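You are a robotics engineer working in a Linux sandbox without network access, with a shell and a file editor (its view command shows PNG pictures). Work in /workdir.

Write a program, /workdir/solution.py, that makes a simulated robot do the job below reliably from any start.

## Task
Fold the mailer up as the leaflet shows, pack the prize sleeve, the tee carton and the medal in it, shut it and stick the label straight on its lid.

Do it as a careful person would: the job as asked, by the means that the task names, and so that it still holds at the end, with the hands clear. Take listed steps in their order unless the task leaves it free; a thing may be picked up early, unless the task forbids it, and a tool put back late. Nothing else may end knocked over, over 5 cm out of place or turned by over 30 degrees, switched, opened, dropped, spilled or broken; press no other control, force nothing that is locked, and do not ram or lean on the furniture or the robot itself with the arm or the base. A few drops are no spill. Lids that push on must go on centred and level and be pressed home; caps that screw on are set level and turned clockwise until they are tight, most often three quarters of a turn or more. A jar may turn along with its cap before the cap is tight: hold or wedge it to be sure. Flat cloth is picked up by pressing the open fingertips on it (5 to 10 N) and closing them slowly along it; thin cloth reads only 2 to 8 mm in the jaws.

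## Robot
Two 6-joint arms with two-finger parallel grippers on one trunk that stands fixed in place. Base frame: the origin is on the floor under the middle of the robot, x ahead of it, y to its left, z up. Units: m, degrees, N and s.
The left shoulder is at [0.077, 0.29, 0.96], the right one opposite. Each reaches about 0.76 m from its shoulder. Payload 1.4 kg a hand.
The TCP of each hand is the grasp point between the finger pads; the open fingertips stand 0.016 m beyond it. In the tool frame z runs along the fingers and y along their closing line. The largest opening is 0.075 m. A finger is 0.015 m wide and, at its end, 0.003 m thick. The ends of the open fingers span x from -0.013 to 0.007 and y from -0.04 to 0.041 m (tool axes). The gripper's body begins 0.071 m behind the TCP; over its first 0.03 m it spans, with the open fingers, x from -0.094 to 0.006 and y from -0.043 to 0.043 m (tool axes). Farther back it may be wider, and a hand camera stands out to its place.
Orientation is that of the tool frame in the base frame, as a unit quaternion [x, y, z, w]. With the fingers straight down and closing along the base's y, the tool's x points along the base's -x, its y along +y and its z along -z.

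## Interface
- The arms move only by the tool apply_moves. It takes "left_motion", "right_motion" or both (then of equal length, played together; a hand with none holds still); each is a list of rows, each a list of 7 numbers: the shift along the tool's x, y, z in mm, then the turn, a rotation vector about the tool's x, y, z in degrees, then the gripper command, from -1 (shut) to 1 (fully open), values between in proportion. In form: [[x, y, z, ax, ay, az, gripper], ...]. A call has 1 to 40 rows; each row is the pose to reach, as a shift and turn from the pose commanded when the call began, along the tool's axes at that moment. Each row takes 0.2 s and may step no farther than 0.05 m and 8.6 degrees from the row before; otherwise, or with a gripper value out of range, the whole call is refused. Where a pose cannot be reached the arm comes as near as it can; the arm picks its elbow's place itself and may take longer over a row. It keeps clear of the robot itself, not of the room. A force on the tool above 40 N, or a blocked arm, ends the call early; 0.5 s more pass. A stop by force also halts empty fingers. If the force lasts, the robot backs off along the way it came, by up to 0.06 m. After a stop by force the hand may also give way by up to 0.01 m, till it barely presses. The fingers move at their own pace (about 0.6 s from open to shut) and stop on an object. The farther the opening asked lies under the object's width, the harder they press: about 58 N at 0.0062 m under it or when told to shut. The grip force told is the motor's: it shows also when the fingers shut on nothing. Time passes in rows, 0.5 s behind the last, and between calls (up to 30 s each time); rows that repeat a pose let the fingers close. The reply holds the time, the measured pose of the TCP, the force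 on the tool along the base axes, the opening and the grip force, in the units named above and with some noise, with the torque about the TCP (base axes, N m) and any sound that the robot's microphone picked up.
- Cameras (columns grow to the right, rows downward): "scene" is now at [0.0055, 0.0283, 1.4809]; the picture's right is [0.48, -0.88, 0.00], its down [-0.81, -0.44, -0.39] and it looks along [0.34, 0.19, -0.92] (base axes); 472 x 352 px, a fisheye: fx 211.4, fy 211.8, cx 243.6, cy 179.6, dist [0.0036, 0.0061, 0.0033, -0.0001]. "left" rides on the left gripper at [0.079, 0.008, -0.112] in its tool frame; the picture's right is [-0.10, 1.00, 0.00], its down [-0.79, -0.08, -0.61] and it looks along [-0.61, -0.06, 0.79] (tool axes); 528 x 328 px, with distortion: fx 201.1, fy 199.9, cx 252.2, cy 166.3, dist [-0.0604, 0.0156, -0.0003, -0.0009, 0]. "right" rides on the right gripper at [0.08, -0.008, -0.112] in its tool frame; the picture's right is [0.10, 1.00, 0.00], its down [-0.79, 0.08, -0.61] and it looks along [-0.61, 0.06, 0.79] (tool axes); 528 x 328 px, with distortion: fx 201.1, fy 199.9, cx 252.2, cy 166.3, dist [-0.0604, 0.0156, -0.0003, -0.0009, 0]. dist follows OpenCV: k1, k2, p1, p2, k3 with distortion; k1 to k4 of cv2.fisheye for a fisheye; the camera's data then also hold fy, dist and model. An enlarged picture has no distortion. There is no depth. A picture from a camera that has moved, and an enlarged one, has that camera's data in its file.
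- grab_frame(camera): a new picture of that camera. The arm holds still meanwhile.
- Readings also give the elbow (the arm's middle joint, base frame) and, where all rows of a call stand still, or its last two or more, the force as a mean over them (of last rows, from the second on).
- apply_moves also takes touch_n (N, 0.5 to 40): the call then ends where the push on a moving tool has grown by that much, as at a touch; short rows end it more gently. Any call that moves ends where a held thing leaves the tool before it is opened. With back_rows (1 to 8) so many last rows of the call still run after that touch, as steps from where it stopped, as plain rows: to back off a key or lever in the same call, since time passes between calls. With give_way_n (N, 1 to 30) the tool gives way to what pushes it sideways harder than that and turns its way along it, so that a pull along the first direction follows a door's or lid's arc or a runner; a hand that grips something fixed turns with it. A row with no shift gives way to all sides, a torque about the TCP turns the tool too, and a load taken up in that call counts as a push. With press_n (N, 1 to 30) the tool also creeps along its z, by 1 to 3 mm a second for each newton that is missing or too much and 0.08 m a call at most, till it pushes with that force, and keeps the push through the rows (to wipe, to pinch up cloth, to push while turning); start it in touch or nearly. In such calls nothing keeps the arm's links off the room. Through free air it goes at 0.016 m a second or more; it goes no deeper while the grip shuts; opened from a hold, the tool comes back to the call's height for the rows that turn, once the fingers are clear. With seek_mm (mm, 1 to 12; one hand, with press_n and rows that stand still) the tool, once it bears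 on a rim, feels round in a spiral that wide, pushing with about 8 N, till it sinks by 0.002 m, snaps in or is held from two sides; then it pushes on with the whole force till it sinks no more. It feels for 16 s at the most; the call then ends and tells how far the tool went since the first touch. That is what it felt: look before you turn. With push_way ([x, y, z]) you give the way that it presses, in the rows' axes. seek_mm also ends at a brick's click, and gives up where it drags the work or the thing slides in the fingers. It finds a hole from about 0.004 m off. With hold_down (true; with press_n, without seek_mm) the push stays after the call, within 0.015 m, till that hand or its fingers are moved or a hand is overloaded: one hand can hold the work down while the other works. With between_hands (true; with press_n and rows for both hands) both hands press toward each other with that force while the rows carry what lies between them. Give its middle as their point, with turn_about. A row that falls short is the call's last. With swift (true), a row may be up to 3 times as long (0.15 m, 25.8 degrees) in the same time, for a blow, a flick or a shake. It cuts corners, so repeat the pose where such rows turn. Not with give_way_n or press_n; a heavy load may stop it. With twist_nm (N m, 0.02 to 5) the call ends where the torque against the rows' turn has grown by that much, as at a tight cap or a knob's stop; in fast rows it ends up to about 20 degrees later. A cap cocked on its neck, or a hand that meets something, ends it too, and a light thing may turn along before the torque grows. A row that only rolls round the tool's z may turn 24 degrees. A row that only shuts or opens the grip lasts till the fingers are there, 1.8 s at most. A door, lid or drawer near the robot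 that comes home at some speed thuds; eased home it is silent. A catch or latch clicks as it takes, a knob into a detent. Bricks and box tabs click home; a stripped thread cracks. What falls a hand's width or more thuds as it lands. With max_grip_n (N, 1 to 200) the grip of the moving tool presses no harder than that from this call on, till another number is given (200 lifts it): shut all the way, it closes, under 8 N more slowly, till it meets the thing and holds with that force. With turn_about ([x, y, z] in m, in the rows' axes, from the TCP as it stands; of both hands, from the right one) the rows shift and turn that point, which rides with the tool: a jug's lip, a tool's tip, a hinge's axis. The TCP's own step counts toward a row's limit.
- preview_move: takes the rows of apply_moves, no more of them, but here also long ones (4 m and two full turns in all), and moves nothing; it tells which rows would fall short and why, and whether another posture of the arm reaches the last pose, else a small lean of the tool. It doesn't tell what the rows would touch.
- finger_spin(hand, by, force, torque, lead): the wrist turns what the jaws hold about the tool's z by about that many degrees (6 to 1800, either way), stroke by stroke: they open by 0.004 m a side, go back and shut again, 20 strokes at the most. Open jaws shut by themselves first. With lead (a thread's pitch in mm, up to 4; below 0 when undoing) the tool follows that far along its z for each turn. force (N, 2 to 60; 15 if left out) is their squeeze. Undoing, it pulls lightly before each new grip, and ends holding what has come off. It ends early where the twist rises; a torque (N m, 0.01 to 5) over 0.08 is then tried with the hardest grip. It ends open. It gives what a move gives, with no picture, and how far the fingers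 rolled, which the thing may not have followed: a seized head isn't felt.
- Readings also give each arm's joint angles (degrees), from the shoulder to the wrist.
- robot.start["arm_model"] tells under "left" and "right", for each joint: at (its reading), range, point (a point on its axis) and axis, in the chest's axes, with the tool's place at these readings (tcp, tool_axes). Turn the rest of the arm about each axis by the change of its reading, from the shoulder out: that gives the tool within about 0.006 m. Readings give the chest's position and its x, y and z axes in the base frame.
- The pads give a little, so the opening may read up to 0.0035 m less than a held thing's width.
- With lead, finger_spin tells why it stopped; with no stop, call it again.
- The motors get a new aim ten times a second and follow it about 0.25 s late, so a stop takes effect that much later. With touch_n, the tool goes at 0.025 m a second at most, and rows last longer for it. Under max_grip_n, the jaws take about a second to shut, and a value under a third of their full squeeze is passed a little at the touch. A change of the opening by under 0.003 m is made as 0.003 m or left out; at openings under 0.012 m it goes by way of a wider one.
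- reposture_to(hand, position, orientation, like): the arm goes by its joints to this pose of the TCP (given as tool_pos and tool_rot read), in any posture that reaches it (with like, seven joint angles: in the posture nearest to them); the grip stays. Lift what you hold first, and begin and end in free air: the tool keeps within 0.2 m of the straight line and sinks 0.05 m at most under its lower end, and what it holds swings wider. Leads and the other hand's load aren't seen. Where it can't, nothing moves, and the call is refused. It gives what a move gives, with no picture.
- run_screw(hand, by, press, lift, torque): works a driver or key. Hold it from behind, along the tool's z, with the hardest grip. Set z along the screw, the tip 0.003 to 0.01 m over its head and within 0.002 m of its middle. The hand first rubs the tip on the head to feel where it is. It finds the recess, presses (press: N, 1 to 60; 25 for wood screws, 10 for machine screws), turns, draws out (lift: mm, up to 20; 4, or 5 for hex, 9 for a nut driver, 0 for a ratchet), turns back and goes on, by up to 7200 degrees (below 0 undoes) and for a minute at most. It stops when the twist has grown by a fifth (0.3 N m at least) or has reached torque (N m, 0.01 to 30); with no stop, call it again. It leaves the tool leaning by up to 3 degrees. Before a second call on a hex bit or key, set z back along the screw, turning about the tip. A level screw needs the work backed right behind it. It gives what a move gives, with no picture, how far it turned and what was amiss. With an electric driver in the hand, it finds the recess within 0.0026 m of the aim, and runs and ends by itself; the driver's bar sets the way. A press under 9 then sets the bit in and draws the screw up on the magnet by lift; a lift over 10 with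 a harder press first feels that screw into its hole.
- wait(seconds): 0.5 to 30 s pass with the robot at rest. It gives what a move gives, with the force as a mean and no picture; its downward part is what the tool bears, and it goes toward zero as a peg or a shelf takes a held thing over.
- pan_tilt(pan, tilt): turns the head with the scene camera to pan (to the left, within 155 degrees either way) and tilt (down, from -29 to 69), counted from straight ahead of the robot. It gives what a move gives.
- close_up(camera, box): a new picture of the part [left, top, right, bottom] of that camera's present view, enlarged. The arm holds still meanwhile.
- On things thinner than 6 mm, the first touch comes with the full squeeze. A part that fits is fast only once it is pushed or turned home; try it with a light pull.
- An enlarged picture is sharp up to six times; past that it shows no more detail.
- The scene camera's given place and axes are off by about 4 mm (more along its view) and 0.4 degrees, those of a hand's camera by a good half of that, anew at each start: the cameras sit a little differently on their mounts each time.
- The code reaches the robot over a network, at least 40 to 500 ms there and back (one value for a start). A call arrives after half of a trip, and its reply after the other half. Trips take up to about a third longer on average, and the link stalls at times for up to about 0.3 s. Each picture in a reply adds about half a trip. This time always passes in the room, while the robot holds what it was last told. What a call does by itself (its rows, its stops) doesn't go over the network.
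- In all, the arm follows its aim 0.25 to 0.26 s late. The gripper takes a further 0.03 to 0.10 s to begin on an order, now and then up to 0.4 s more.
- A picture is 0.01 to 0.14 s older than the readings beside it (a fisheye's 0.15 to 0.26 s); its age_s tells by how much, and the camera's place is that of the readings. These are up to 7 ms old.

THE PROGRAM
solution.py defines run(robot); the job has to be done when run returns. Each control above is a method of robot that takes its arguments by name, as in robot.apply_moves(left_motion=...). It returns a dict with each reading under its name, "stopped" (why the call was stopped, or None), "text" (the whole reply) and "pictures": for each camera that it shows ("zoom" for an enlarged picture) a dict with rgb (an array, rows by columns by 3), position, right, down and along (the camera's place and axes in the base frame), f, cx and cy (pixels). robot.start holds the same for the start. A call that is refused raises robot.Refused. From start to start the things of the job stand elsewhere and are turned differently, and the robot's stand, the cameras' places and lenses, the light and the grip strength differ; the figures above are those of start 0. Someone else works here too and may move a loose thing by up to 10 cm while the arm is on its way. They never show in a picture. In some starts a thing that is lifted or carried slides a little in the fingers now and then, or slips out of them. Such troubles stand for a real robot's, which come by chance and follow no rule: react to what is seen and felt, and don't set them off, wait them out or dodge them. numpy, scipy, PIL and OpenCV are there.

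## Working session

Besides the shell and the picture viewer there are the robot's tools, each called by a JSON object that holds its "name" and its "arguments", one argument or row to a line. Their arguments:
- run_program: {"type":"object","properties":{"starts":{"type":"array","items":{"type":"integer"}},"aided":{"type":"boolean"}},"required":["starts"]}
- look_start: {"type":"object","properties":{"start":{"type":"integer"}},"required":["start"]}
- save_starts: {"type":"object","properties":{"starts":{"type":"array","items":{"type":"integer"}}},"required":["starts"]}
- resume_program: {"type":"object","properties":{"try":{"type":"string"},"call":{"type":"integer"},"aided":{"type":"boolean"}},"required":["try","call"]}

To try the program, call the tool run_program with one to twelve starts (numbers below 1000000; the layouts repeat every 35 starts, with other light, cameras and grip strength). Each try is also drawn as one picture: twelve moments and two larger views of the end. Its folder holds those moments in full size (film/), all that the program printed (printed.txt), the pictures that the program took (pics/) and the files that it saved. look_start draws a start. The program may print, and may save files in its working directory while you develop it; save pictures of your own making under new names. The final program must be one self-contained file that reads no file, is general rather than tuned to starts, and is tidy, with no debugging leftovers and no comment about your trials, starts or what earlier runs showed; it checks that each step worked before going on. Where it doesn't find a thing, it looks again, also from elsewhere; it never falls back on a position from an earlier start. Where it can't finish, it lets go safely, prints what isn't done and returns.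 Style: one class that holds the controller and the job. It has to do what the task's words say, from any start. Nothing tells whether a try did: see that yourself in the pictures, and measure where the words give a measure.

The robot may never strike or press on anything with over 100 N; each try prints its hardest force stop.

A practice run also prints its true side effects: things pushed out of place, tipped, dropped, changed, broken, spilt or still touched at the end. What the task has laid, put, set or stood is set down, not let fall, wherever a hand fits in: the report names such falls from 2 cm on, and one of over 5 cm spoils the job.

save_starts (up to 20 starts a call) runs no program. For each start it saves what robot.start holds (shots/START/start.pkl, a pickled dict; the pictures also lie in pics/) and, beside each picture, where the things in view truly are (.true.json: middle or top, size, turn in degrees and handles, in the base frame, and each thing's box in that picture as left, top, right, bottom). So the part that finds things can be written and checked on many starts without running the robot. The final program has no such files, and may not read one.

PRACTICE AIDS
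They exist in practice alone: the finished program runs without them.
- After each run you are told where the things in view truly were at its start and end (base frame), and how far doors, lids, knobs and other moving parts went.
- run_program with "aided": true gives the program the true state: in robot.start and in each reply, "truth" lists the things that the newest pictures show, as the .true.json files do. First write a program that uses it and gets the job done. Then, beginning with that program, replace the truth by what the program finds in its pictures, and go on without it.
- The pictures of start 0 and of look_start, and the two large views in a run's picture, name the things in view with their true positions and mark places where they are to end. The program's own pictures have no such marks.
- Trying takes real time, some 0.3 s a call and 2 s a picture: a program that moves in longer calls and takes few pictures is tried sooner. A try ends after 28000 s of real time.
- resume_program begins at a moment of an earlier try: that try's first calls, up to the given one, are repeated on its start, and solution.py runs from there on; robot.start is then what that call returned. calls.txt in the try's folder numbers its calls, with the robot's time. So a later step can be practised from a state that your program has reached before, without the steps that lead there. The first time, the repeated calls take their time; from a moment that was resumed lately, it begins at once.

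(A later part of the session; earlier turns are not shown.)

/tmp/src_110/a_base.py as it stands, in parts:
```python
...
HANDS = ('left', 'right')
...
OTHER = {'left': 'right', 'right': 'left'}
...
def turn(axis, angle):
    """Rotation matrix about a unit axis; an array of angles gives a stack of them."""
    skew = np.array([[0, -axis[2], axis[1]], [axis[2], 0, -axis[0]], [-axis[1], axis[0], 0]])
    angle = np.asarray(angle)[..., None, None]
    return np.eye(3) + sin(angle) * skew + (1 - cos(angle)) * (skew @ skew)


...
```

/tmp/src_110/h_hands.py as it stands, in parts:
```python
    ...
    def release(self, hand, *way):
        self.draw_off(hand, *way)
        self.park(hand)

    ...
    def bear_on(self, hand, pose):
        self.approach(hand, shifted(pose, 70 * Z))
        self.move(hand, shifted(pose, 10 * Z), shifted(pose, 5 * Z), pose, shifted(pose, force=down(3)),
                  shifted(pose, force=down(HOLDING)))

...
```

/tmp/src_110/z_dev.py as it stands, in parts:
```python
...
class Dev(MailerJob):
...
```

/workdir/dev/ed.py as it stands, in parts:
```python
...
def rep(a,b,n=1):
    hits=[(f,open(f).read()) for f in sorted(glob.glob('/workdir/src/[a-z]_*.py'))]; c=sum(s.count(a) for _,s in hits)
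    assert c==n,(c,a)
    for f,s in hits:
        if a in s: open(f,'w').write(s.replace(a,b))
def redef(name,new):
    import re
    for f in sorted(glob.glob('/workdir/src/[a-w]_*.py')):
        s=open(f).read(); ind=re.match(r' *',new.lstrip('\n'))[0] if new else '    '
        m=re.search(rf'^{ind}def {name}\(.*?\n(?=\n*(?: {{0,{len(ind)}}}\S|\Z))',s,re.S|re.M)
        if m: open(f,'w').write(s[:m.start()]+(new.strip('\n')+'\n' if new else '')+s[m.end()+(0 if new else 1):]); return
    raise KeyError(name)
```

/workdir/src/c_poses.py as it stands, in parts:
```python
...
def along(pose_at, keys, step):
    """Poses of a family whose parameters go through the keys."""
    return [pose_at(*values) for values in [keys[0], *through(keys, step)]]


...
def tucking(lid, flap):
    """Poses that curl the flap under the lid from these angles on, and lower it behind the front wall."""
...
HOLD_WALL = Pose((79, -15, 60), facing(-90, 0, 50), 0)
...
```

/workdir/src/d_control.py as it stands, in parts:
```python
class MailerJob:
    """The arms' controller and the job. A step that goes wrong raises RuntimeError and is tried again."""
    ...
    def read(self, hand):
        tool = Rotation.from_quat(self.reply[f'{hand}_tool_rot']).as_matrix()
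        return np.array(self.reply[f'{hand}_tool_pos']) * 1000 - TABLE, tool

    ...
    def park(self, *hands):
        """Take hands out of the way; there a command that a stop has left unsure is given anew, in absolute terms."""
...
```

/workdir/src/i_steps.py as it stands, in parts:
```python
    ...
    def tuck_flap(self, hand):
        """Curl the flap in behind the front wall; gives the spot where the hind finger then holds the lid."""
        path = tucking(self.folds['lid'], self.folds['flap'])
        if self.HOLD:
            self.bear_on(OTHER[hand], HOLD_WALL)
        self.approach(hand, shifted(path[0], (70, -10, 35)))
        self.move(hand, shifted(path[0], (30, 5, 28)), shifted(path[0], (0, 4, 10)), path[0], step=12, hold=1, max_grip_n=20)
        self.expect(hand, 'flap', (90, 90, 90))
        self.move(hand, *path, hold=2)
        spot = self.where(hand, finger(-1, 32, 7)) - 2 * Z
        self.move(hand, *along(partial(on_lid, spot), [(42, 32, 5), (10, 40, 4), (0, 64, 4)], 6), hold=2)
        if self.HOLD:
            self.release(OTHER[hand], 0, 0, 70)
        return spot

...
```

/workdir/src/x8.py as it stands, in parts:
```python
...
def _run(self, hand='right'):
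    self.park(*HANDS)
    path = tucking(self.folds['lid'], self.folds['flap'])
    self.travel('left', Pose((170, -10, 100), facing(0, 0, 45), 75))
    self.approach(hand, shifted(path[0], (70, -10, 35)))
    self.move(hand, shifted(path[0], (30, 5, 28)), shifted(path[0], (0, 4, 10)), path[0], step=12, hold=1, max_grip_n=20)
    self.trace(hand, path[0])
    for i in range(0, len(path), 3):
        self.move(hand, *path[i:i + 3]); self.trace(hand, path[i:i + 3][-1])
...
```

```bash
cd /workdir; cat src/d_control.py src/e_calib.py
```

```text
class MailerJob:
    """The arms' controller and the job. A step that goes wrong raises RuntimeError and is tried again."""

    FRICTION = np.array([0.15, 0.25, 0.3, 0.22, 0.22, 0.2])  # degrees by which each joint trails its command
    AMPLE = 9.0  # ease beyond this is of no further use
    LEVER = np.array([1, 1, 2.5])  # mm that a unit of a place's x, y and yaw counts for

    def __init__(self, robot):
        self.robot, self.reply = robot, robot.start
        self.errors = {hand: ERROR_MEAN.copy() for hand in HANDS}
        self.sent = {hand: self.read(hand) for hand in HANDS}
        self.joints = {hand: inverse(hand, *self.sent[hand]) for hand in HANDS}
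        self.aim = {hand: (*self.actual(hand), self.width(hand), np.array(TIP), np.zeros(3)) for hand in HANDS}
        self.heading, self.unsure = {hand: np.zeros(6) for hand in HANDS}, set(HANDS)
        self.scene, self.scene_error = None, np.zeros(6)
        self.box, self.things, self.stations, self.packed = None, {}, {}, []
        self.folds = {crease(panel, hand): 0.0 for panel in list(PANELS)[1:] for hand in HANDS}
        self.edge, self.leaflet, self.sighted = None, None, None
        self.clicked, self.awkward, self.flaws = False, set(), set()

    # ------------------------------------------------------------ readings

    def call(self, control, **arguments):
        reply = getattr(self.robot, control)(**arguments)
        if 'left_tool_pos' in reply:
            self.reply = reply
        self.clicked |= bool(re.search('heard:.*click', reply['text']))
        return reply

    def read(self, hand):
        tool = Rotation.from_quat(self.reply[f'{hand}_tool_rot']).as_matrix()
        return np.array(self.reply[f'{hand}_tool_pos']) * 1000 - TABLE, tool

    def width(self, hand):
        return self.reply[f'{hand}_width'] * 1000

    def error(self, hand, q, count=ARM_ERRORS):
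        return error_basis(hand, q)[:, :count] @ self.errors[hand][:count]

    def actual(self, hand):
        tcp, tool = self.read(hand)
        error = self.error(hand, inverse(hand, tcp, tool))
        return tcp + error[:3], matrix_of(error[3:]) @ tool

    def where(self, hand, tip=TIP, place=None):
        """Where a point of the tool is, in the frame that the hand's poses are given in."""
        tcp, tool = self.actual(hand)
        point = tcp + tool @ np.multiply(tip, (1, SIDE[hand], 1))
        return to_local(self.box if place is None else place, point) * (SIDE[hand], 1, 1)

    def lag(self, hand):
        """How much higher the hand's pushing point is than it was told to be."""
        (tcp, tool), (goal, turned, _, tip, _) = self.actual(hand), self.aim[hand]
        return (tcp - goal + (tool - turned) @ tip)[2]

    def spheres(self, hand, q=None, load=()):
        """Balls that make up the hand, its load and its arm."""
        tcp, tool, pivots, _ = forward(hand, inverse(hand, *self.actual(hand)) if q is None else q)
        centres, radii = hand_spheres(self.width(hand))
        arm = through(pivots[1:5], 50)
        girth = np.where(np.minimum(norm(arm - pivots[2]), norm(arm - pivots[4]) + 60) < 110, 65, 50)
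        return np.vstack([[*centres, *load] @ tool.T + tcp, arm]), np.r_[radii, [0] * len(load), girth]

    def robot_spheres(self):
        centres, radii = (np.concatenate(part) for part in zip(*map(self.spheres, HANDS)))
        return centres, radii + np.minimum(0.15 * radii + 4, 8)

    # ------------------------------------------------------------ motion

    def joints_for(self, hand, tcp, tool, tip, force):
        """Joint command that truly puts the tool at a pose and has its soft joints push with a force."""
        q = nearest_joints(hand, tcp, tool, tip)
        for _ in range(2):
            error = self.error(hand, q)
            q = nearest_joints(hand, tcp - error[:3], matrix_of(-error[3:]) @ tool, tip)
        tcp, tool, pivots, axes = forward(hand, q)
        q += np.cross(axes, tcp + tool @ tip - pivots) @ force / STIFFNESS
        return nearest_joints(hand, *forward(hand, q)[:2], tip)

    def rows_for(self, aims, step, swing):
        """Joint commands and openings that take each hand straight through its aims, all hands in step."""
        rows = {hand: [] for hand in aims}
        for goals in zip(*aims.values()):
            legs = {hand: (self.aim[hand], goal) for hand, goal in zip(aims, goals)}
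            count = max(max(norm(b[0] - a[0]) / step, norm(vector_of(a[1].T @ b[1])) / swing, norm(b[4] - a[4]) / 6)
                        for a, b in legs.values())
            for hand, (a, b) in legs.items():
                for share in np.linspace(0, 1, int(count) + 2)[1:]:
                    tcp, _, width, tip, force = (p + (q - p) * share for p, q in zip(a, b))
                    tool = a[1] @ matrix_of(vector_of(a[1].T @ b[1]) * share)
                    rows[hand].append((self.joints_for(hand, tcp, tool, tip, force), width))
                self.aim[hand] = b
        return rows

    def motion(self, hand, rows):
        """Tool poses to send for these rows, with a lead for the joints' friction."""
        poses = []
        for q, width in rows:
            self.heading[hand] = np.clip(self.heading[hand] + (q - self.joints[hand]) * 5, -1, 1)
            self.joints[hand] = q
            poses.append((*forward(hand, q + self.FRICTION * self.heading[hand])[:2], width))
        return poses

    def batch(self, queue):
        """As many of the queued poses as fit in a call, in steps that the robot takes: each row's index and poses."""
        rows, last = [], self.sent
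        for index, poses in enumerate(zip(*queue.values())):
            legs = {hand: (*last[hand][:2], tcp - last[hand][0], vector_of(last[hand][1].T @ tool), width)
                    for hand, (tcp, tool, width) in zip(queue, poses)}
            count = 1 + int(max(max(norm(leg[2]) / 49, norm(leg[3]) / 8.5) for leg in legs.values()))
            if len(rows) + count > 40:
                break
            for share in np.linspace(0, 1, count + 1)[1:]:
                last = {hand: (tcp + shift * share, tool @ matrix_of(swing * share), width)
                        for hand, (tcp, tool, shift, swing, width) in legs.items()}
                rows.append((index, last))
        return rows

    def relative(self, hand, tcp, tool, width):
        origin, axes = self.sent[hand]
        return np.r_[(tcp - origin) @ axes, vector_of(axes.T @ tool), np.clip(width / 37.5 - 1, -1, 1)].tolist()

    def send(self, moves, hold=0, **options):
        """Play each hand's rows in as many calls as they need, and go on after harmless stops."""
        queue, cuts = {hand: self.motion(hand, part + part[-1:] * hold) for hand, part in moves.items()}, 0
        while any(queue.values()):
            rows = self.batch(queue)
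            motions = {f'{hand}_motion': [self.relative(hand, *poses[hand]) for _, poses in rows] for hand in queue}
            reply = self.call('apply_moves', **motions, **options)
            text, stop = reply['text'], reply['stopped']
            cut = re.search(r'(?:stopped in|as the arm can:) row (\d+)', text)
            index, poses = rows[min(int(cut[1]), len(rows)) - 1 if cut else -1]
            short = 1000 * max(map(float, re.findall(r'short by ([\d.]+) m', text)), default=0)
            self.sent.update({hand: pose[:2] for hand, pose in poses.items()})
            for hand in [hand for hand in HANDS if stop or f'{hand} hand out of reach' in text]:
                self.unsure.add(hand)
                if stop or short > 20 or norm(self.read(hand)[0] - self.sent[hand][0]) < short + 5:
                    self.sent[hand] = self.read(hand)
            cuts += bool(cut or stop)
            struck = stop and 'left the tool' not in text and not any(f'({hand} hand)' in text for hand in set(HANDS) - set(moves))
            if struck or cuts > 7 or (short > 20 and 'would meet' in text):
                raise RuntimeError(f'a move was cut short ({stop or "out of reach"})')
            queue = {hand: part[index + (not stop):] for hand, part in queue.items()}
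            for hand in set(HANDS) - set(queue) if stop else ():  # a stop drops the command of the resting hand too
                queue[hand] = self.motion(hand, [(self.joints[hand], self.aim[hand][2])]) * len(queue[OTHER[hand]])

    def move(self, hand, *poses, place=None, step=30, swing=8, **options):
        """Take a hand through poses in straight lines."""
        place = self.box if place is None else place
        self.send(self.rows_for({hand: [placed(hand, pose, place) for pose in poses]}, step, swing), **options)

    def route(self, hand, goal, load):
        """A way through joint space to the goal that keeps hand and load off everything on the table."""
        start, others = inverse(hand, *self.aim[hand][:2]), self.spheres(OTHER[hand])
        other_arm = arm_points(OTHER[hand], *self.sent[OTHER[hand]])
        card = cKDTree(outline_points(mailer_solids(self.box, self.folds))) if self.box is not None else None

        def cost(keys):
            path = through([start, *keys, goal], 4)
            tcp, tool = (np.array(part) for part in zip(*(forward(hand, q)[:2] for q in path)))
            centres, radii = (np.concatenate(part) for part in zip(*(self.spheres(hand, q, load) for q in path)))
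            gaps = [centres[:, 2], self.room(centres, self.things), (norm(centres[:, None] - others[0]) - 1.35 * others[1]).min(1)]
            gaps += [card.query(centres)[0] - 4] if card else []
            crowding = np.maximum(18 + radii - np.min(gaps, 0), 0) ** 2
            margins = [reach_margin(hand, tcp, tool), arms_apart(arm_points(hand, tcp, tool), other_arm) / 3 - 8]
            return len(path) + crowding.sum() / 10 - np.minimum(margins, 0).sum() * 10

        options = [[]]
        if cost([]) > np.max(abs(goal - start)) / 4 + 8:
            ends, random = [forward(hand, q)[:2] for q in (start, goal)], np.random.default_rng(0)
            for _ in range(40):
                detour = random.uniform((-90, -40, 0), (30, 160, 140)) * (1, -SIDE[hand], 1)
                options.append([inverse(hand, tcp + detour * random.uniform(0.1, 1, 3), tool) for tcp, tool in ends])
        return through([start, *min(options, key=cost), goal], 12)

    def adrift(self, hand):
        """In free air: whether the robot's idea of the command has parted from ours, which is then set nearly right."""
        parted = norm(self.read(hand)[0] - self.sent[hand][0]) > (8 if hand in self.unsure else 16)
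        if parted:
            self.sent[hand], self.aim[hand] = self.read(hand), (*self.actual(hand), *self.aim[hand][2:])
            self.unsure.add(hand)
        return parted

    def travel(self, hand, pose, place=None, load=()):
        """Take a hand to a pose through free air; load holds points of what it carries, in tool axes."""
        aim = placed(hand, pose, self.box if place is None else place)
        self.adrift(hand)
        if norm(aim[0] - self.aim[hand][0]) + norm(vector_of(aim[1].T @ self.aim[hand][1])) + abs(aim[2] - self.aim[hand][2]) < 1:
            return
        path = self.route(hand, inverse(hand, *aim[:2]), load)
        self.send(self.rows_for({hand: [(*forward(hand, q)[:2], *aim[2:]) for q in path]}, 48, 8.3), hold=1,
                  max_grip_n=GENTLE if len(load) else FIRM)
        if self.adrift(hand):
            self.move(hand, pose, place=place, hold=1)

    def park(self, *hands):
        """Take hands out of the way; there a command that a stop has left unsure is given anew, in absolute terms."""
        for hand in hands:
            self.travel(hand, PARKED, ROBOT)
            if hand in self.unsure:
                tcp, tool = self.sent[hand]
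                self.call('reposture_to', hand=hand, position=((tcp + TABLE) / 1000).tolist(),
                          orientation=Rotation.from_matrix(tool).as_quat().tolist(), like=list(self.reply[f'{hand}_joint angles']))
                self.unsure.remove(hand)

    def wait(self, seconds):
        self.call('wait', seconds=seconds)

    # ------------------------------------------------------------ pictures

    def camera(self, source, picture):
        """A picture with its camera's place corrected."""
        if source == 'scene':
            pivot, error = picture['position'] * 1000 - TABLE, self.scene_error
        else:
            pivot, error = self.read(source)[0], self.error(source, inverse(source, *self.read(source)), None)
        rot = matrix_of(error[3:])
        position = pivot + error[:3] + rot @ (picture['position'] * 1000 - TABLE - pivot)
        axes = {axis: rot @ picture[axis] for axis in ('right', 'down', 'along')}
        return dict(picture, position=(position + TABLE) / 1000, **axes)

    def view(self, source, points, margin, pitch=1.0):
        """A new top view around these points, from the scene camera (enlarged) or a hand's camera."""
        picture = self.scene if source == 'scene' else self.call('grab_frame', camera=source)['pictures'][source]
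        camera = self.camera(source, picture)
        flat = shadow(camera['position'] * 1000 - TABLE, points)
        flat = np.clip(flat, np.min(points, 0)[:2] - 150, np.max(points, 0)[:2] + 150)
        low, high = flat.min(0) - margin, flat.max(0) + margin
        if source == 'scene':
            pixels = project(camera, [(x, y, 0) for x in np.linspace(low[0], high[0], 3) for y in (low[1], high[1])])
            box = np.clip([pixels.min(0), pixels.max(0) + 1], 0, picture['rgb'].shape[1::-1]).astype(int)
            camera = self.camera(source, self.call('close_up', camera=source, box=box.ravel().tolist())['pictures']['zoom'])
        view = top_view(camera, (low + high) / 2, np.max(high - low) / 2, pitch, self.robot_spheres())
        return self.on_table(view) if source == 'scene' else view

    def on_table(self, view):
        """A scene view less the leaflet and the floor."""
        if self.leaflet:
            steps = np.arange(len(view.seen)) * view.pitch
            grid = np.stack(np.meshgrid(view.corner[0] + steps, view.corner[1] + steps), -1)
            view.seen[(sample(*self.leaflet, grid) < 4) | (grid[..., 0] < self.edge - 4)] = 0
        return view

    # ------------------------------------------------------------ calibration

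    def camera_error(self, view, pivot, spread):
        """Shift and turn of a camera that lay its view on the flat blank, their covariance, and how well they do."""
        blank = mailer_solids(self.box, {})

        def seen(error):
            rot = matrix_of(error[3:])
            return [[((face - pivot - error[:3]) @ rot + pivot, printed) for face, printed in solid] for solid in blank]

        return fit(view, colour_map(view, 'mailer'), seen, np.zeros(6), spread, (30, 20, 12, 7, 4, 2.5, 1.5))

    def calibration_poses(self, hand, count):
        """Poses well above the things from which the hand sees the blank and that tell most about the arm."""
        random, (centres, radii) = np.random.default_rng(0), hand_spheres(75)
        blank = to_world(self.box, [(x * s, y, 0) for s in (-1, 1) for x, y in ((200, 0), (110, -95), (115, 160), (55, 245))])
        middle = to_local(ROBOT, blank.mean(0)) * (SIDE[hand], 1, 1)
        options = []
        for _ in range(2500):
            rot = facing(*random.uniform((-170, -35, -25), (20, 45, 45)))
            pose = Pose(middle + random.uniform((-80, -160, 90), (200, 60, 150)), rot, 75)
            tcp, tool = placed(hand, pose, ROBOT)[:2]
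            balls = centres @ tool.T + tcp
            x, y, z = ((blank - tcp) @ tool - CAMERA_MOUNT).T
            ahead, upward = 0.79 * z - 0.61 * x, 0.79 * x + 0.61 * z
            in_view = (abs(y) < 1.25 * ahead) & (abs(upward) < 0.8 * ahead) & (upward + 0.8 * abs(y) > 0.15 * ahead)
            if in_view.sum() >= 5 and reach_margin(hand, tcp, tool) > 7 and (balls[:, 2] - radii).min() > 88 \
                    and (self.room(balls, {}) - radii).min() > 30:
                options.append((pose, error_basis(hand, inverse(hand, tcp, tool))))
        chosen, covariance, noise = [], np.diag(ERROR_SPREAD ** 2), np.diag([1, 1, 1, 0.06, 0.06, 0.06])
        for _ in range(min(count, len(options))):
            pose, basis = options.pop(np.argmax([np.linalg.det(b @ covariance @ b.T + noise) for _, b in options]))
            covariance -= covariance @ basis.T @ np.linalg.solve(basis @ covariance @ basis.T + noise, basis @ covariance)
            chosen.append(pose)
        return sorted(chosen, key=lambda pose: atan(pose.rot[0, 0], -pose.rot[1, 0]))

    def calibrate(self, hand):
        """Learn the arm's errors from its camera's views of the flat blank."""
        information = np.diag(ERROR_SPREAD ** -2)
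        evidence, used, before = information @ ERROR_MEAN, 0, self.box
        for pose in self.calibration_poses(hand, 9):
            self.travel(hand, pose, ROBOT)
            view = self.view(hand, outline_points(mailer_solids(self.box, {})), 40)
            basis = error_basis(hand, inverse(hand, *self.read(hand)))
            expected = basis @ self.errors[hand]
            error, covariance, matched = self.camera_error(view, self.read(hand)[0] + expected[:3], [20] * 3 + [6] * 3)
            if matched > 0.6:
                weight = basis.T @ np.linalg.inv(covariance + np.diag([0.4] * 3 + [0.12] * 3) ** 2)
                information, evidence = information + weight @ basis, evidence + weight @ (expected + error)
                self.errors[hand], used = np.linalg.solve(information, evidence), used + 1
        self.park(hand)
        self.watch()
        if used < 5 or norm((self.box - before) * (1, 1, 3)) > 3:
            raise RuntimeError('the blank was not seen well, or was moved meanwhile')
```

```bash
cd /workdir; cat src/z_dev.py; sed -n 1,75p src/h_hands.py; cat runs/113_start157/printed.txt | cut -c1-230
```

```text
# ================================================================ development only
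import pickle, time, traceback, os, zlib, base64, sys
np.set_printoptions(precision=1, suppress=True, linewidth=220)
LOG = open('log.txt', 'w')
def log(*a): print(*a, file=LOG, flush=True)
SHORT = {'front wall': 'front', 'back wall': 'back', 'lid': 'lid', 'tuck flap': 'flap'}
for _s in HANDS:
    for _k, _v in {'outer wall': 'outer', 'wall top': 'top', 'inner wall': 'inner', 'front ear': 'front ear', 'back ear': 'back ear', 'lid wing': 'wing'}.items(): SHORT[f'{_s} {_k}'] = f'{_s} {_v}'
def abbr(n): return {'front': 'F', 'back': 'B', 'lid': 'L', 'flap': 'T'}.get(n) or n[0].upper() + ''.join(w[0] for w in n.split()[1:])
class Halt(Exception): pass
class Dev(MailerJob):
    n = 0; truth = {}; index = 0; STOP = 99; TRIES = 99
    def say(self, *a): log(f'[{self.n} {self.reply["time_s"]:.0f}s]', *a)
    def call(self, control, **k):
        try: r = super().call(control, **k)
        except Exception as e:
            self.n += 1; self.say('REFUSED', str(e)[:300]); raise
        self.n += 1
        if control in ('apply_moves', 'wait'):
            for line in r['text'].split('\n'):
                key = line.split(':')[0]
                if not (key.startswith(('time_s', 'left_', 'right_', 'chest', 'head pan', 'truth', 'stops so far')) or 'joints allow' in key): self.say('  !', self.stack(), line[:200])
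            with open('moves.txt', 'a') as f:
                print(self.n, self.stack(), *(f"{h[0]} tip {self.where(h) if self.box is not None else ''} lag {self.actual(h)[0] - self.aim[h][0]} w {self.width(h):.1f} F {np.array(r[h + '_ft_force']).round()}" for h in HANDS if h + '_motion' in k or norm(self.aim[h][4])), file=f)
        if r.get('pictures') and control in ('grab_frame', 'close_up'):
            self.truth = {t['name']: t for t in r.get('truth') or []}
            pic = dict(next(iter(r['pictures'].values()))); pic['rgb'] = cv2.imencode('.png', pic['rgb'][:, :, ::-1])[1]
            with open(f'p_{self.n:04d}.pkl', 'wb') as f:
                pickle.dump(dict(source=k['camera'], control=control, picture=pic, stack=self.stack(), reply={a: b for a, b in self.reply.items() if a not in ('pictures', 'arm_model', 'text')}, truth=self.truth, state=self.state(False)), f)
        return r
    def stack(self):
        f, names = sys._getframe(), []
        while f: names.append(f.f_code.co_name); f = f.f_back
        names = [n for n in names[::-1] if hasattr(MailerJob, n) and n not in ('call', 'send', 'run', 'attempt', 'fold')]
        return '>'.join(n for n, m in zip(names, [None] + names) if n != m)
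    def state(self, full=True):
        s = {k: v for k, v in self.__dict__.items() if k not in ('robot', 'reply', 'scene', 'truth', 'leaflet', 'STOP', 'TRIES')}
        if full and self.leaflet is not None:
            v = self.leaflet[0]; s['leaflet'] = (tuple(v._replace(rgb=None, seen=None)), np.uint8(np.minimum(self.leaflet[1].round(), 255)))
            s['scene'] = dict(self.scene, rgb=np.zeros_like(self.scene['rgb']))
        return s
    def restore(self, blob):
        s = pickle.loads(zlib.decompress(base64.b64decode(blob))); s['leaflet'] = View(*s['leaflet'][0]), np.float64(s['leaflet'][1]); self.__dict__.update(s)
    def true_place(self, name, d=0):
        t = self.truth.get(name)
        return t and 'centre' in t and np.array([t['centre'][0] * 1000, t['centre'][1] * 1000, t['yaw'] + d])
    def peek(self, tag, *cams):
        for c in cams: self.call('grab_frame', camera=c)
        T0 = dict(self.truth) if cams else {}
        self.view('scene', outline_points(mailer_solids(self.box, self.folds)), 20); T0.update(self.truth); self.truth = T0
        T = {SHORT.get(n[7:]): t.get('now') for n, t in self.truth.items() if SHORT.get(n[7:])}; p = self.true_place('mailer')
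        self.say('peek', tag, '' if p is None else f"off {wrap(p - self.box)} tilt {self.truth['mailer']['tilt']}", ' '.join(f'{abbr(n)}={T[n]:.0f}' for n in self.folds if abs(T.get(n, 0)) > 2.5))
    def watch(self, doubts=None):
        self.doubts = doubts
        try: super().watch(doubts)
        finally:
            T = {SHORT.get(n[7:]): t.get('now') for n, t in self.truth.items() if SHORT.get(n[7:])}; p = self.true_place('mailer')
            self.say('watch', self.box, f'm{self.matched:.2f}', '' if p is None or self.box is None else f"err {wrap(self.box - p)} tilt {self.truth['mailer']['tilt']}",
                     ' '.join(f"{abbr(n)}={a:.0f}" + (f"({T[n]:.0f})" if n in T and abs(T[n] - a) > 2.5 else '') for n, a in self.folds.items() if max(abs(a), abs(T.get(n, 0))) > 3.5))
    def measure(self, name, near, source='scene', **lie):
        self.asked = name, near, source, lie; r = super().measure(name, near, source, **lie); p = self.true_place({'sleeve': 'prize sleeve'}.get(name, name), 0 if name == 'label' else -90)
        self.say('measure', name, source, r, '' if p is None or r is None else f"err {wrap(r - p, np.array([999, 999, 90]))}"); return r
    def sight_in_jaws(self, hand, name): r = super().sight_in_jaws(hand, name); self.say('sight', name, r, r - self.sighted if 'pick' not in self.stack() else ''); return r
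    def check_grip(self, hand, *a): self.say('grip', self.stack(), hand, f'{self.width(hand):.1f}'); super().check_grip(hand, *a)
    def plan(self): super().plan(); self.say('plan edge', self.edge, {n: f'{p} {self.fitness(n, p)[0]:.0f}' for n, p in self.stations.items()})
    def calibrate(self, hand): super().calibrate(hand); self.say('errors', hand, self.errors[hand] * np.r_[[1] * 6, [10] * 4, [1] * 11])
    def shift(self, name, used): self.say('SHIFT', name, self.things.get(name)); super().shift(name, used); self.say('shifted to', self.things.get(name))
    def steps(self):
        def wrapped(index, name, step):
            def go():
                if index >= self.STOP: raise Halt
                self.index = index
                with open(f'ck_{self.n:04d}.b64', 'wb') as f: f.write(base64.b64encode(zlib.compress(pickle.dumps(self.state()))))
                self.say('== STEP', index, name)
                try: return step()
                except (RuntimeError, self.robot.Refused) as e:
                    self.say('FAILED', name, ':', str(e)[:150], '/', e.__context__, [f.name for f in traceback.extract_tb(e.__traceback__)][2:]); print('retry', self.n, name, ':', str(e)[:80])
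                    self.TRIES -= 1
                    if self.TRIES <= 0: raise Halt
                    raise
            return go
        return {name: wrapped(i, name, step) for i, (name, step) in enumerate(super().steps().items()) if i >= self.index}
    def run(self):
        t = time.time()
        try: super().run()
        except Halt: print('halt at', self.index)
        except Exception: log(traceback.format_exc()); print(traceback.format_exc()[-400:])
        self.say('END real', round(time.time() - t), 'cpu', round(time.process_time()))
    # ------------------------------------------------------------ taking and letting go

    def check_place(self):
        view = self.view('scene', outline_points(mailer_solids(self.box, self.folds)), 45, 2)
        astray = (colour_map(view, 'mailer') - render(view, mailer_solids(self.box, self.folds), 1)) * view.seen
        if cv2.erode(np.uint8(astray > 0.5), disc(view, 6)).sum() > 40:
            raise RuntimeError('the mailer was moved')

    def approach(self, hand, pose):
        """Bring a hand near the mailer, and see that the mailer has stayed where it was meanwhile."""
        self.travel(hand, pose)
        self.check_place()

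    def clamp(self, hand, pose, thickness=CARD, newtons=FIRM, place=None):
        """Shut the jaws at a pose, on something of that thickness."""
        self.move(hand, pose, place=place, step=8, hold=2 if newtons > 50 else 5, max_grip_n=newtons)
        self.check_grip(hand, thickness)

    def check_grip(self, hand, thickness=CARD):
        if abs(self.width(hand) - thickness) > 1.7 + thickness / 15:
            raise RuntimeError(f'the {hand} hand holds {self.width(hand):.1f} mm instead of {thickness} mm')

    def take(self, hand, pose, opening=36, back=32, rise=45, **grip):
        ready = shifted(pose, back=back, width=opening)
        self.approach(hand, shifted(ready, rise * Z))
        self.move(hand, ready, shifted(pose, width=opening), step=20, hold=1)
        self.clamp(hand, pose, **grip)

    def draw_off(self, hand, opening=24, back=32, rise=50):
        """Stop pushing, open the jaws where they are and draw them back."""
        tcp, tool, width, tip, _ = self.aim[hand]
        opening, off = max(opening, width), tcp - back * tool[:, 2]
        keys = [(tcp, width), (tcp, opening), (tcp, opening), (off + 0.35 * rise * Z, opening), (off + rise * Z, opening)]
        self.send(self.rows_for({hand: [(at, tool, jaws, tip, np.zeros(3)) for at, jaws in keys]}, 25, 8))

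    def release(self, hand, *way):
        self.draw_off(hand, *way)
        self.park(hand)

    def let_go(self):
        """Free both hands from whatever they are at, first the one that is not holding the work."""
        for back, hand in product((32, 0, 32), sorted(HANDS, key=lambda hand: norm(self.aim[hand][4]))):
            if norm(self.actual(hand)[0] - placed(hand, PARKED, ROBOT)[0]) > 20:
                self.aim[hand] = (*self.actual(hand), self.width(hand), self.aim[hand][3], np.zeros(3))
                with suppress(RuntimeError, self.robot.Refused):
                    self.release(hand, min(self.width(hand) + 20, 75), back, 82 - back)

    def bear_on(self, hand, pose):
        self.approach(hand, shifted(pose, 70 * Z))
        self.move(hand, shifted(pose, 10 * Z), shifted(pose, 5 * Z), pose, shifted(pose, force=down(3)),
                  shifted(pose, force=down(HOLDING)))

    def hold_down(self, hand, station):
        """Bring the mailer to a station and press it on the table by this hand's side."""
        self.stage(station)
        self.bear_on(hand, *self.best_hold(station, self.box, self.things))

    # ------------------------------------------------------------ moving the mailer and the prizes

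    def pushing(self, places):
        """How easily both hands slide the flat blank through these places, their frames, and each one's pose."""
        places = places + (places - places[0]) / 4  # the blank trails the fingers
        middles, swings = to_world(places, 15 * Y), places[:, 2] - (places[0, 2] + places[-1, 2]) / 2
        frames = np.c_[middles[:, :2], swings - 90]
        options = [Pose(100 * X, facing(camera, ahead, 15), 0) for camera in (-50, -90) for ahead in (10, -5, 18, 25)]
        ease = np.array([[self.ease(hand, [pose], frames, self.things).min() for pose in options] for hand in HANDS])
        return ease.max(1).min(), frames, [options[best] for best in ease.argmax(1)]

    def push(self, places):
        """Slide the flat blank under the fingertips along these places, as far as one stroke goes well."""
        longest = min(len(places) // int(np.ptp(places[:, 2]) // 50 + 1) + 1, len(places))
        count = max(range(min(longest, 4), longest + 1), key=lambda count: min(self.pushing(places[:count])[0], 4) + count / 4)
        (_, frames, poses), aims = self.pushing(places[:count]), {}
        for hand, pose in zip(HANDS, poses):
            self.travel(hand, shifted(pose, 70 * Z), frames[0])
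```

```bash
cd /workdir; grep "L=" runs/113_start157/log.txt | cut -c1-200; echo; grep "L=" runs/111_start157/log.txt | cut -c1-200 | head -30; sed -n 166,229p src/c_poses.py
```

```text
[559 1472s] L=1 T=55 w=56/56 box [0. 0.] front on flap [18.2 30.4 -2.8] hind on lid [ 18.2  32.4 -31.3] lag [ 0.2  0.1 -1. ] push [ 0. -0. -0.]
[561 1474s] L=6 T=58 w=53/54 box [0. 0.] front on flap [18.3 31.5 -0.3] hind on lid [ 18.2  21.8 -26. ] lag [ 0.3  3.  -0.8] push [ 0.  -0.1 -0.9]
[563 1477s] L=8 T=73 w=53/51 box [0. 0.] front on flap [19.3 38.9  3. ] hind on lid [ 19.4   7.2 -14.7] lag [ 1.3  2.8 -2. ] push [ 0.   0.1 -2.1]
[565 1479s] L=9 T=81 w=50/50 box [0. 0.] front on flap [21.  38.7  4.5] hind on lid [ 21.2  -2.6 -10.7] lag [ 3.   4.7 -1.7] push [ 0.   0.3 -2.7]
[567 1481s] L=10 T=89 w=47/48 box [0. 0.] front on flap [20.8 39.5  6.2] hind on lid [ 21.  -13.1  -6.6] lag [ 2.8  5.3 -2.4] push [ 0.   0.7 -3.4]
[569 1484s] L=11 T=92 w=39/38 box [0. 0.] front on flap [19.4 34.2  5.9] hind on lid [ 19.5 -13.4  -4. ] lag [ 1.4  7.7 -0.2] push [ 0.   0.8 -3.6]
[571 1486s] L=13 T=95 w=32/32 box [0. 0.] front on flap [19.4 29.9  6.4] hind on lid [ 19.5 -15.4  -2.2] lag [1.4 9.1 2.8] push [ 0.   0.8 -3.7]
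[573 1488s] L=15 T=104 w=30/29 box [ 1.  -0.2] front on flap [17.9 29.2  6.6] hind on lid [ 18.  -20.1  -1.9] lag [-0.1  8.7  3.8] push [ 0.   0.7 -3.9]
[575 1491s] L=17 T=111 w=26/25 box [ 1.  -0.2] front on flap [18.3 27.9  6.5] hind on lid [ 18.4 -23.   -1.6] lag [0.3 7.3 5.9] push [ 0.   0.7 -4.4]
[577 1493s] L=29 T=122 w=24/24 box [ 1.  -0.2] front on flap [18.5 28.6  3.7] hind on lid [ 18.5 -27.2   0.1] lag [0.5 1.9 4.7] push [ 0.   0.7 -4.5]
[579 1496s] L=40 T=128 w=24/24 box [0. 0.] front on flap [19.3 30.2  2.6] hind on lid [ 19.3 -31.2   1. ] lag [ 1.3 -0.9  1. ] push [ 0.   0.8 -4.5]
[581 1498s] L=51 T=128 w=24/24 box [-0.8  1.2] front on flap [19.5 29.2  0.3] hind on lid [ 19.4 -30.5   2.1] lag [ 1.5 -4.5 -0.7] push [ 0.   0.5 -4.4]
[583 1501s] L=65 T=124 w=25/26 box [-0.8  1.2] front on flap [20.4 26.1 -0.4] hind on lid [ 20.2 -30.1   2.6] lag [ 2.4 -8.  -6. ] push [ 0.   0.  -4.7]
[585 1503s] L=65 T=120 w=29/30 box [-1.9  5.5] front on flap [19.6 31.3 -1.4] hind on lid [ 19.7 -28.8   2.7] lag [ 1.6 -6.5  3. ] push [ 0.   0.  -5.2]
[587 1505s] L=65 T=119 w=32/32 box [-5.  10.3] front on flap [20.  36.6 -0.6] hind on lid [ 20.2 -29.8   2.3] lag [ 2.  -4.9  8.1] push [ 0.   0.  -5.5]


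ROBOT = (0, 0, -90)
PARKED = Pose((450, 225, 220), facing(-90), 75)
SEATS = {'sleeve': (-31, 4, CARD), 'tee carton': (26, 5, CARD), 'medal': (24, 3, CARD + 18)}
LABEL_SEAT, LABEL_TILT = np.array([18, 6, 60]), 60
TUCKED = 64  # from this angle of the lid on, the flap is behind the front wall

FRONT_RIM = Rim(Grip('front', (35, -111), 105, -1), 20, 15, Grip('front', (-32, -81), 112, -1), 35)
EAR_RIM = Rim(Grip('back ear', (129, 72), 170, 1), 15, 9, Grip('back ear', (104, 74), 188, 1), 40)
SIDE_RIM = Rim(Grip('inner', (206, -22), 160, 1), 18, 13, Grip('top', (139, -25), 153, 1), (31, 4))
TOP_STRIP = Grip('top', (142.5, -25), 153, 1)
HANDLE = Grip('back ear', (110, 78.5), 218, 1)
BACK_EAR = Grip('back ear', (112.5, 83), 211.5, 1)
FRONT_EAR = Grip('front ear', (109, -82), 83, 1)
WING = Grip('wing', (105, 159), 230, 1)
FLAP_END = Grip('flap', (25, 228.6), 225, 1)

BACK_WALL_KEYS = [(50, 65), (85, 25), (105, 0), (146, 0)]
SIDE_KEYS = [(92, 8), (45, 10), (16, 60), (4, 104), (34, 58)]
HOLD_FRONT = astride(Grip('front', (41, -85), 126, -1), 88)
HOLD_BACK = Grip('back ear', (108, 81), 226, 1)
HOLD_SIDE = Pose((80, -27, 42), facing(-90, 30), 0)
HOLD_FLAT = [[Pose((x, 0, 0), facing(*way), 0)] for x in (135, 165, 120)
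             for way in [(0, 0, 30), (-45, 20, 25), (-90, 30, 15), (-90, 10, 10), (-60, 40, 15), (-75, 45, 5)]]
HOLD_TRAY = Pose((64, -25, 63), facing(-90, 0, 68), 0)
HOLD_WALL = Pose((79, -15, 60), facing(-90, 0, 50), 0)
BESIDE_LID = Pose((120, -35, 45), facing(0, 0, 45), 75)
HOLD_LABEL = Pose((-10, 22, 57), facing(0, 0, 40), 0, (7, 0, 16), down(7))

ROLL_SIDE = along(over_side, [(62, 80, 52, 1.5, 0), (58, 70, 48, 2, 2), (57, 56, 38, 2, 5), (58, 44, 22, 1.5, 5),
                              (57, 30, 8, 1, 3.5), (54, 13, 0, 0.5, 2)], 3.5)
PULL_SIDE = [Pose((86, -2, 14), straddling(-1), width, finger(-1, width)) for width in (28, 22, 16, 10)]
DOUBLE_WALL = Pose((80, -2, 14), straddling(-1), 0)


def stations():
    def held(grip, *keys):
        return [astride(grip, angles) for angles in [keys[0], *through(keys, 42)]]

    walls = {'front': 88, 'back': 85}
    tray = dict(walls, **{f'{hand} {panel}': 90 for hand in HANDS for panel in chain('inner')})
    handle = lifting(EAR_RIM) + held(EAR_RIM.grip, 40, 110) + held(HANDLE, (0, 65), (35, 65))
    ears = held(BACK_EAR, (76, 2), (76, 138)) + held(FRONT_EAR, (86, 2), (86, 145))
    ears.append(shifted(ears[0], back=32))
    side = lifting(SIDE_RIM) + [shifted(pinching(SIDE_RIM), (0, -38, 6))]  # the last as its push bends the command
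    side += held(SIDE_RIM.grip, *SIDE_KEYS) + raising()[1::5] + [latching(8)]
    flap = held(FLAP_END, (88, 0, 0), (88, -7, 85)) + [shifted(astride(FLAP_END, (88, 0, 55)), back=75)]
    wing = held(WING, (88, 0, 0), (88, 0, 146)) + [shifted(astride(WING, (88, 0, angle)), 20 * Z, 32) for angle in (0, 90)]
    label = [shifted(on_label(LABEL_TILT, slant), LABEL_SEAT * (1, 1, 0)) for slant in (-20, 15)]
    return {
        'front': Station({}, {'left': lifting(FRONT_RIM) + held(FRONT_RIM.grip, 35, 150)}, HOLD_FLAT),
        'ear': Station({'front': 88}, {'left': handle}, HOLD_FLAT),
        'back': Station({'front': 88, 'back': 40}, {'left': held(HANDLE, *BACK_WALL_KEYS, (83, 0))}),
        **{f'{hand} ears': Station(walls, {hand: ears}, HOLD_FLAT) for hand in HANDS},
        **{f'{hand} side': Station(walls, {hand: side}, [[HOLD_FRONT, astride(HOLD_BACK, (85, 82))]]) for hand in HANDS},
        'packing': Station(tray, {hand: packing('sleeve', hand) + [HOLD_SIDE] for hand in HANDS}),
        **{f'{hand} wing': Station(tray, {hand: wing}, [[HOLD_TRAY]]) for hand in HANDS},
        'lid': Station(tray, {'left': [HOLD_LABEL], 'right': flap + tucking(0, 50)[::-8] + label}),
    }


STATIONS = stations()
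```

```bash
cd /workdir; for d in runs/10[4-9]_* runs/110_*; do [ -f $d/log.txt ] && grep -B1 -m1 "STEP 16" $d/log.txt | head -1 | awk -v d=${d#runs/} '{s=d; for(i=1;i<=NF;i++) if ($i ~ /^(B|L|T)=/) s=s" "$i; printf "%s | ", s}'; done; echo; sed -n '/def watch(/,/def measure/p' src/f_look.py; sed -n 1,8p src/i_steps.py
```

```text
104_start91 | 105_start103 B=92 T=33 | 105_start105 B=90 T=37 | 105_start115 B=90 T=39 | 105_start116 B=89 T=54 | 105_start131 B=89 T=36 | 105_start133 B=91 T=37 | 106_start108 B=91 T=49 | 106_start140 B=90 T=36 | 106_start141 B=91 T=49 | 106_start142 B=90 T=36 | 106_start144 B=90 T=37 | 106_start145 B=90 T=36 | 106_start146 B=91 T=36 | 106_start87 B=89 T=36 | 107_start147 B=90 T=37 | 107_start148 B=90 T=37 | 107_start149 B=89 T=56 | 107_start150 B=90 T=38 | 107_start152 B=90 T=37 | 107_start153 B=91 T=36 | 107_start154 B=90 T=37 | 108_start155 B=91 T=49 | 108_start156 B=90 T=51 | 108_start158 B=91 T=37 | 108_start159 B=92 T=33 | 108_start160 B=91 T=36 | 108_start161 B=90 T=38 | 108_start162 B=91 T=35 | 108_start163 B=90 T=38 | 109_start164 B=90 T=35 | 109_start165 B=90 T=37 | 109_start166 B=89 T=55 | 109_start167 B=91 T=37 | 109_start168 B=90 T=38 | 109_start169 B=90 T=36 | 109_start171 B=90 T=36 | 110_start143 B=90 T=36(52) | 110_start157 B=91 T=55 | 110_start166 B=89 T=38 | 110_start170 B=90 T=37 | 110_start171 B=91 T=36 | 110_start172 B=90 T=37 | 110_start173 B=91 T=37 | 110_start174 B=91 T=37 | 
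    def watch(self, doubts=None):
        """Measure the mailer's place and folds; doubts give a range for each fold that is not known roughly."""
        names = list(self.folds)

        def solids(values):
            return mailer_solids(values[:3], dict(self.folds, **dict(zip(names, values[3:]))))

        for attempt in range(3):
            near = self.box
            if attempt or near is None:
                view = self.overview()
                yaws = range(-180, 180, 8) if self.folds['back'] < 45 else self.box[2] + np.arange(-64, 65, 8)
                near = search(view, colour_map(view, 'mailer'), solids, MIDDLE, yaws, 4)
            view = self.view('scene', outline_points(solids(near)), 45)
            colour = colour_map(view, 'mailer')
            near = search(view, colour, solids, near, near[2] + np.arange(-24, 25, 4), 4)
            near = fit(view, colour, solids, near, (20, 20, 10), (10, 5, 3))[0]
            values = [*near, *likely_folds(view, colour, near, self.folds, doubts or {}).values()]
            for _ in range(3):
                guess = values
                values, covariance, self.matched = fit(view, colour, solids, guess, [5, 5, 3] + [3] * len(names), (5, 3, 2))
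                if np.max(abs(values - guess)[3:]) < 6:
                    break
            if self.matched > 0.45 and np.diag(covariance)[:3].max() < 2:
                self.box, self.folds = values[:3], dict(zip(names, values[3:]))
                return
        raise RuntimeError('the mailer was not recognised')

    def glance(self, hand, name):
        """A hand's camera, and the map of a thing's colour in its picture."""
        camera = self.camera(hand, self.call('grab_frame', camera=hand)['pictures'][hand])
        return camera, colour_map(View(np.float32(camera['rgb']), *[1] * 5), name)

    def sight_in_jaws(self, hand, name):
        """The row of the hand's picture in which a held prize has its middle."""
        return center_of_mass(cv2.erode(self.glance(hand, name)[1][:220, 150:355], np.ones((5, 5))) + 1e-6)[0]

    def watch_lid(self):
        """From above, a lid that stands ajar looks shut; so a hand's camera looks along it from the side."""
        hand = max(HANDS, key=lambda hand: self.ease(hand, [BESIDE_LID], self.box, self.things)[0])
        self.travel(hand, BESIDE_LID)
        camera, colour = self.glance(hand, 'mailer')
        self.park(hand)
        for angle in range(0, 91, 2):
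            rot, shift = folded('lid', (90, angle))
            above = to_world(self.box, [rot @ (x, y, -7) + shift for x in (-20, 0) for y in range(176, 197, 2)])
            self.folds['lid'] = angle
            if np.mean(map_coordinates(colour, project(camera, above).T[::-1], order=1)) > 0.5:
                break
        self.folds['flap'] = 50 if self.folds['lid'] < TUCKED else 90
        self.watch()

    # ------------------------------------------------------------ folding

    def angles(self, hand, panel):
        return [self.folds[crease(name, hand)] for name in chain(panel)]

    def expect(self, hand, panel, angles):
        self.folds.update(zip([crease(name, hand) for name in chain(panel)], angles))
```

```bash
cd /workdir; cat > /tmp/e.py <<'E'
exec(open('dev/ed.py').read())
redef('tucking', '''def tucking(lid):
    """Poses that curl the flap under a lid that leans by this angle, and lower it behind the front wall."""
    keys = np.array([(0, 38, 31, 15, 58, 0, 0, 0), (11, 86, 31, 0, 50, 11, 15, 0), (14, 98, 31, 0, 38, 12, 15, 0),
                     (20, 124, 31, 0, 25, 10, 20, 0), (33, 135, 33, 10, 23, 6, 25, 0), (52, 135, 34, 26, 25, 0, 0, 4.5),
                     (72, 128, 36, 42, 32, 0, 0, 5.5)])
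    keys[:, 0] += np.interp(keys[:, 0], (20, 52), (lid, 0))
    keys[:, 3] = np.maximum(keys[:, 3], keys[:, 0] + keys[:, 1] / 2 - 94)
    return along(on_flap, keys, 3)
''')
rep("tucking(0, 50)[::-8]", "tucking(0)[::-10]")
rep("""        path = tucking(self.folds['lid'], self.folds['flap'])
        if self.HOLD:
            self.bear_on(OTHER[hand], HOLD_WALL)
""", """        path = tucking(self.folds['lid'] + 1.6 * (self.folds['back'] - 90.5))
""")
rep("""        if self.HOLD:
            self.release(OTHER[hand], 0, 0, 70)
""", "")
E
python3 /tmp/e.py; cat dev/ed.py; cat > src/x9.py <<'E'
_restore = Dev.restore
def restore(self, blob):
    _restore(self, blob); self.unsure = set(HANDS)
Dev.restore = restore
_tuck = MailerJob.tuck_flap
def tuck(self, hand):
    dx, dy, dz = map(float, (Dev.TAG or '0/0/0').split('/')[:3])
    if not getattr(self, 'biased', 0):
        self.park(*HANDS)
        self.errors[hand][10:13] -= turn(Z, self.box[2]) @ (dx, dy, dz); self.biased = 1
    return _tuck(self, hand)
Dev.tuck_flap = tuck
E
sed -n '/^def error_basis/,/^def hand_spheres/p' src/a_base.py; grep -n "ERROR_MEAN\s*=\|ERROR_SPREAD\s*=\|ARM_ERRORS\s*=\|^HOLDING\|HOLDING =\|HOLDING," src/a_base.py src/c_poses.py; dev/mk x=x9.py from=110_157:552::0/0/0 stop=17 tries=2
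```

```text
import glob
def rep(a,b,n=1):
    hits=[(f,open(f).read()) for f in sorted(glob.glob('/workdir/src/[a-z]_*.py'))]; c=sum(s.count(a) for _,s in hits)
    assert c==n,(c,a)
    for f,s in hits:
        if a in s: open(f,'w').write(s.replace(a,b))
def redef(name,new):
    import re
    for f in sorted(glob.glob('/workdir/src/[a-w]_*.py')):
        s=open(f).read(); ind=re.match(r' *',new.lstrip('\n'))[0] if new else '    '
        m=re.search(rf'^{ind}def {name}\(.*?\n(?=\n*(?: {{0,{len(ind)}}}\S|\Z))',s,re.S|re.M)
        if m: open(f,'w').write(s[:m.start()]+(new.strip('\n')+'\n' if new else '')+s[m.end()+(0 if new else 1):]); return
    raise KeyError(name)
def error_basis(hand, q):
    """True less read tool pose (shift, turn) for a unit of each joint offset, sag, base and camera error."""
    tcp, tool, pivots, axes = forward(hand, q)

    def twist(axis, point):
        return np.r_[np.radians(np.cross(axis, tcp - point)), axis]

    centres = np.vstack([(pivots[1:4] + pivots[2:5]) / 2, pivots[4] + np.outer([10, 70], tool[:, 2])])
    joints = [twist(axis, pivot) for axis, pivot in zip(axes, pivots)]
    sag = [joints[i] * (LINK_WEIGHTS[i - 1:] @ np.cross(Z, centres[i - 1:] - pivots[i]) @ axes[i]) / 1000
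           for i in range(1, 5)]
    base = [*np.eye(6)[:3], twist(X, pivots[1]), twist(Y, pivots[1])]
    camera = [np.r_[axis, 0, 0, 0] for axis in tool.T] + [twist(axis, tcp + tool @ CAMERA_MOUNT) for axis in tool.T]
    return np.array(joints + sag + base + camera).T


def hand_spheres(width):
src/a_base.py:89:ARM_ERRORS = 15  # the entries of the error model that concern the fingers; the rest concern the camera
src/a_base.py:90:ERROR_MEAN = np.r_[[0] * 6, 0.08, 0.12, 0.6, 1.1, [0] * 11]
src/a_base.py:91:ERROR_SPREAD = np.r_[[2] * 6, 0.06, 0.08, 0.6, 0.8, 7, 7, 4, 0.4, 0.8, [3] * 3, [0.3] * 3]
src/c_poses.py:5:HOLDING = 12  # N with which a hand holds the mailer down
```

{"name": "resume_program", "arguments": {
  "try": "110_start157",
  "call": 552,
  "aided": true
}}

```text
start 157: the program ran to its end; ended at 1518 s after 21 calls; force stops 0; side effects: none; picture: runs/114_start157/film.png
truly, at the start (base frame, m): mailer middle [0.467, 0.063, 0.741], turned 16.0 degrees; prize sleeve middle [0.584, 0.356, 0.761], turned 58.0 degrees; mailer inside top [0.466, 0.067, 0.743], turned 16.0 degrees; tee carton middle [0.414, 0.441, 0.749], turned -123.0 degrees; medal middle [0.408, -0.268, 0.749], turned 116.0 degrees; label middle [0.508, -0.14, 0.804], turned -90.0 degrees; mailer left lid wing middle [0.335, 0.184, 0.741], turned to 0.0 degrees (shut 90.0, open 0.0); mailer left back ear middle [0.349, 0.107, 0.741], turned to 0.0 degrees (shut 90.0, open 0.0); mailer lid middle [0.424, 0.21, 0.741], turned to -0.0 degrees (shut 90.0, open 0.0); mailer left wall top middle [0.329, 0.022, 0.741], turned to -0.0 degrees (shut 90.0, open 0.0); mailer left inner wall middle [0.299, 0.014, 0.741], turned to -0.0 degrees (shut 90.0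, open 0.0); mailer left outer wall middle [0.36, 0.031, 0.741], turned to -0.0 degrees (shut 90.0, open 0.0); mailer tuck flap middle [0.404, 0.279, 0.741], turned to -0.0 degrees (shut 90.0, open 0.0); mailer back wall middle [0.445, 0.137, 0.741], turned to -0.0 degrees (shut 90.0, open 0.0); mailer left front ear middle [0.391, -0.039, 0.741], turned to -0.0 degrees (shut 90.0, open 0.0); mailer right lid wing middle [0.513, 0.236, 0.741], turned to 0.0 degrees (shut 90.0, open 0.0)
truly, at the end (base frame, m): mailer middle [0.418, 0.042, 0.741], turned -79.0 degrees; label middle [0.508, -0.14, 0.804], turned -90.0 degrees; mailer left wall top middle [0.404, 0.121, 0.798], turned to 94.8 degrees (shut 90.0, open 0.0); mailer left front ear middle [0.376, 0.116, 0.769], turned to 89.4 degrees (shut 90.0, open 0.0); mailer left outer wall middle [0.403, 0.125, 0.77], turned to 89.5 degrees (shut 90.0, open 0.0); mailer left inner wall middle [0.404, 0.118, 0.77], turned to 84.5 degrees (shut 90.0, open 0.0); mailer left lid wing middle [0.406, 0.114, 0.776], turned to 88.9 degrees (shut 90.0, open 0.0)
truly, parts that move: mailer left lid wing turns from 90 (shut) to 0 (open) degrees: 0 at the start, 0 to 88.9 on the way, 88.9 at the end; mailer left back ear turns from 90 (shut) to 0 (open) degrees: 0 at the start, 0 to 0 on the way, 0 at the end; mailer lid turns from 90 (shut) to 0 (open) degrees: -0 at the start, -0 to 91.5 on the way, 91.5 at the end; mailer left wall top turns from 90 (shut) to 0 (open) degrees: -0 at the start, -0 to 94.8 on the way, 94.8 at the end; mailer left inner wall turns from 90 (shut) to 0 (open) degrees: -0 at the start, -0 to 84.5 on the way, 84.5 at the end; mailer left outer wall turns from 90 (shut) to 0 (open) degrees: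 -0 at the start, -0 to 89.5 on the way, 89.5 at the end; mailer tuck flap turns from 90 (shut) to 0 (open) degrees: -0 at the start, -0 to 128.5 on the way, 88.1 at the end; mailer back wall turns from 90 (shut) to 0 (open) degrees: -0 at the start, -0 to 91.3 on the way, 91.3 at the end
halt at 16
```

```bash
cd /workdir; dev/mk x=x9.py from=110_157:552::0/-6/1 stop=17 tries=1
```

```text
(no output)
```

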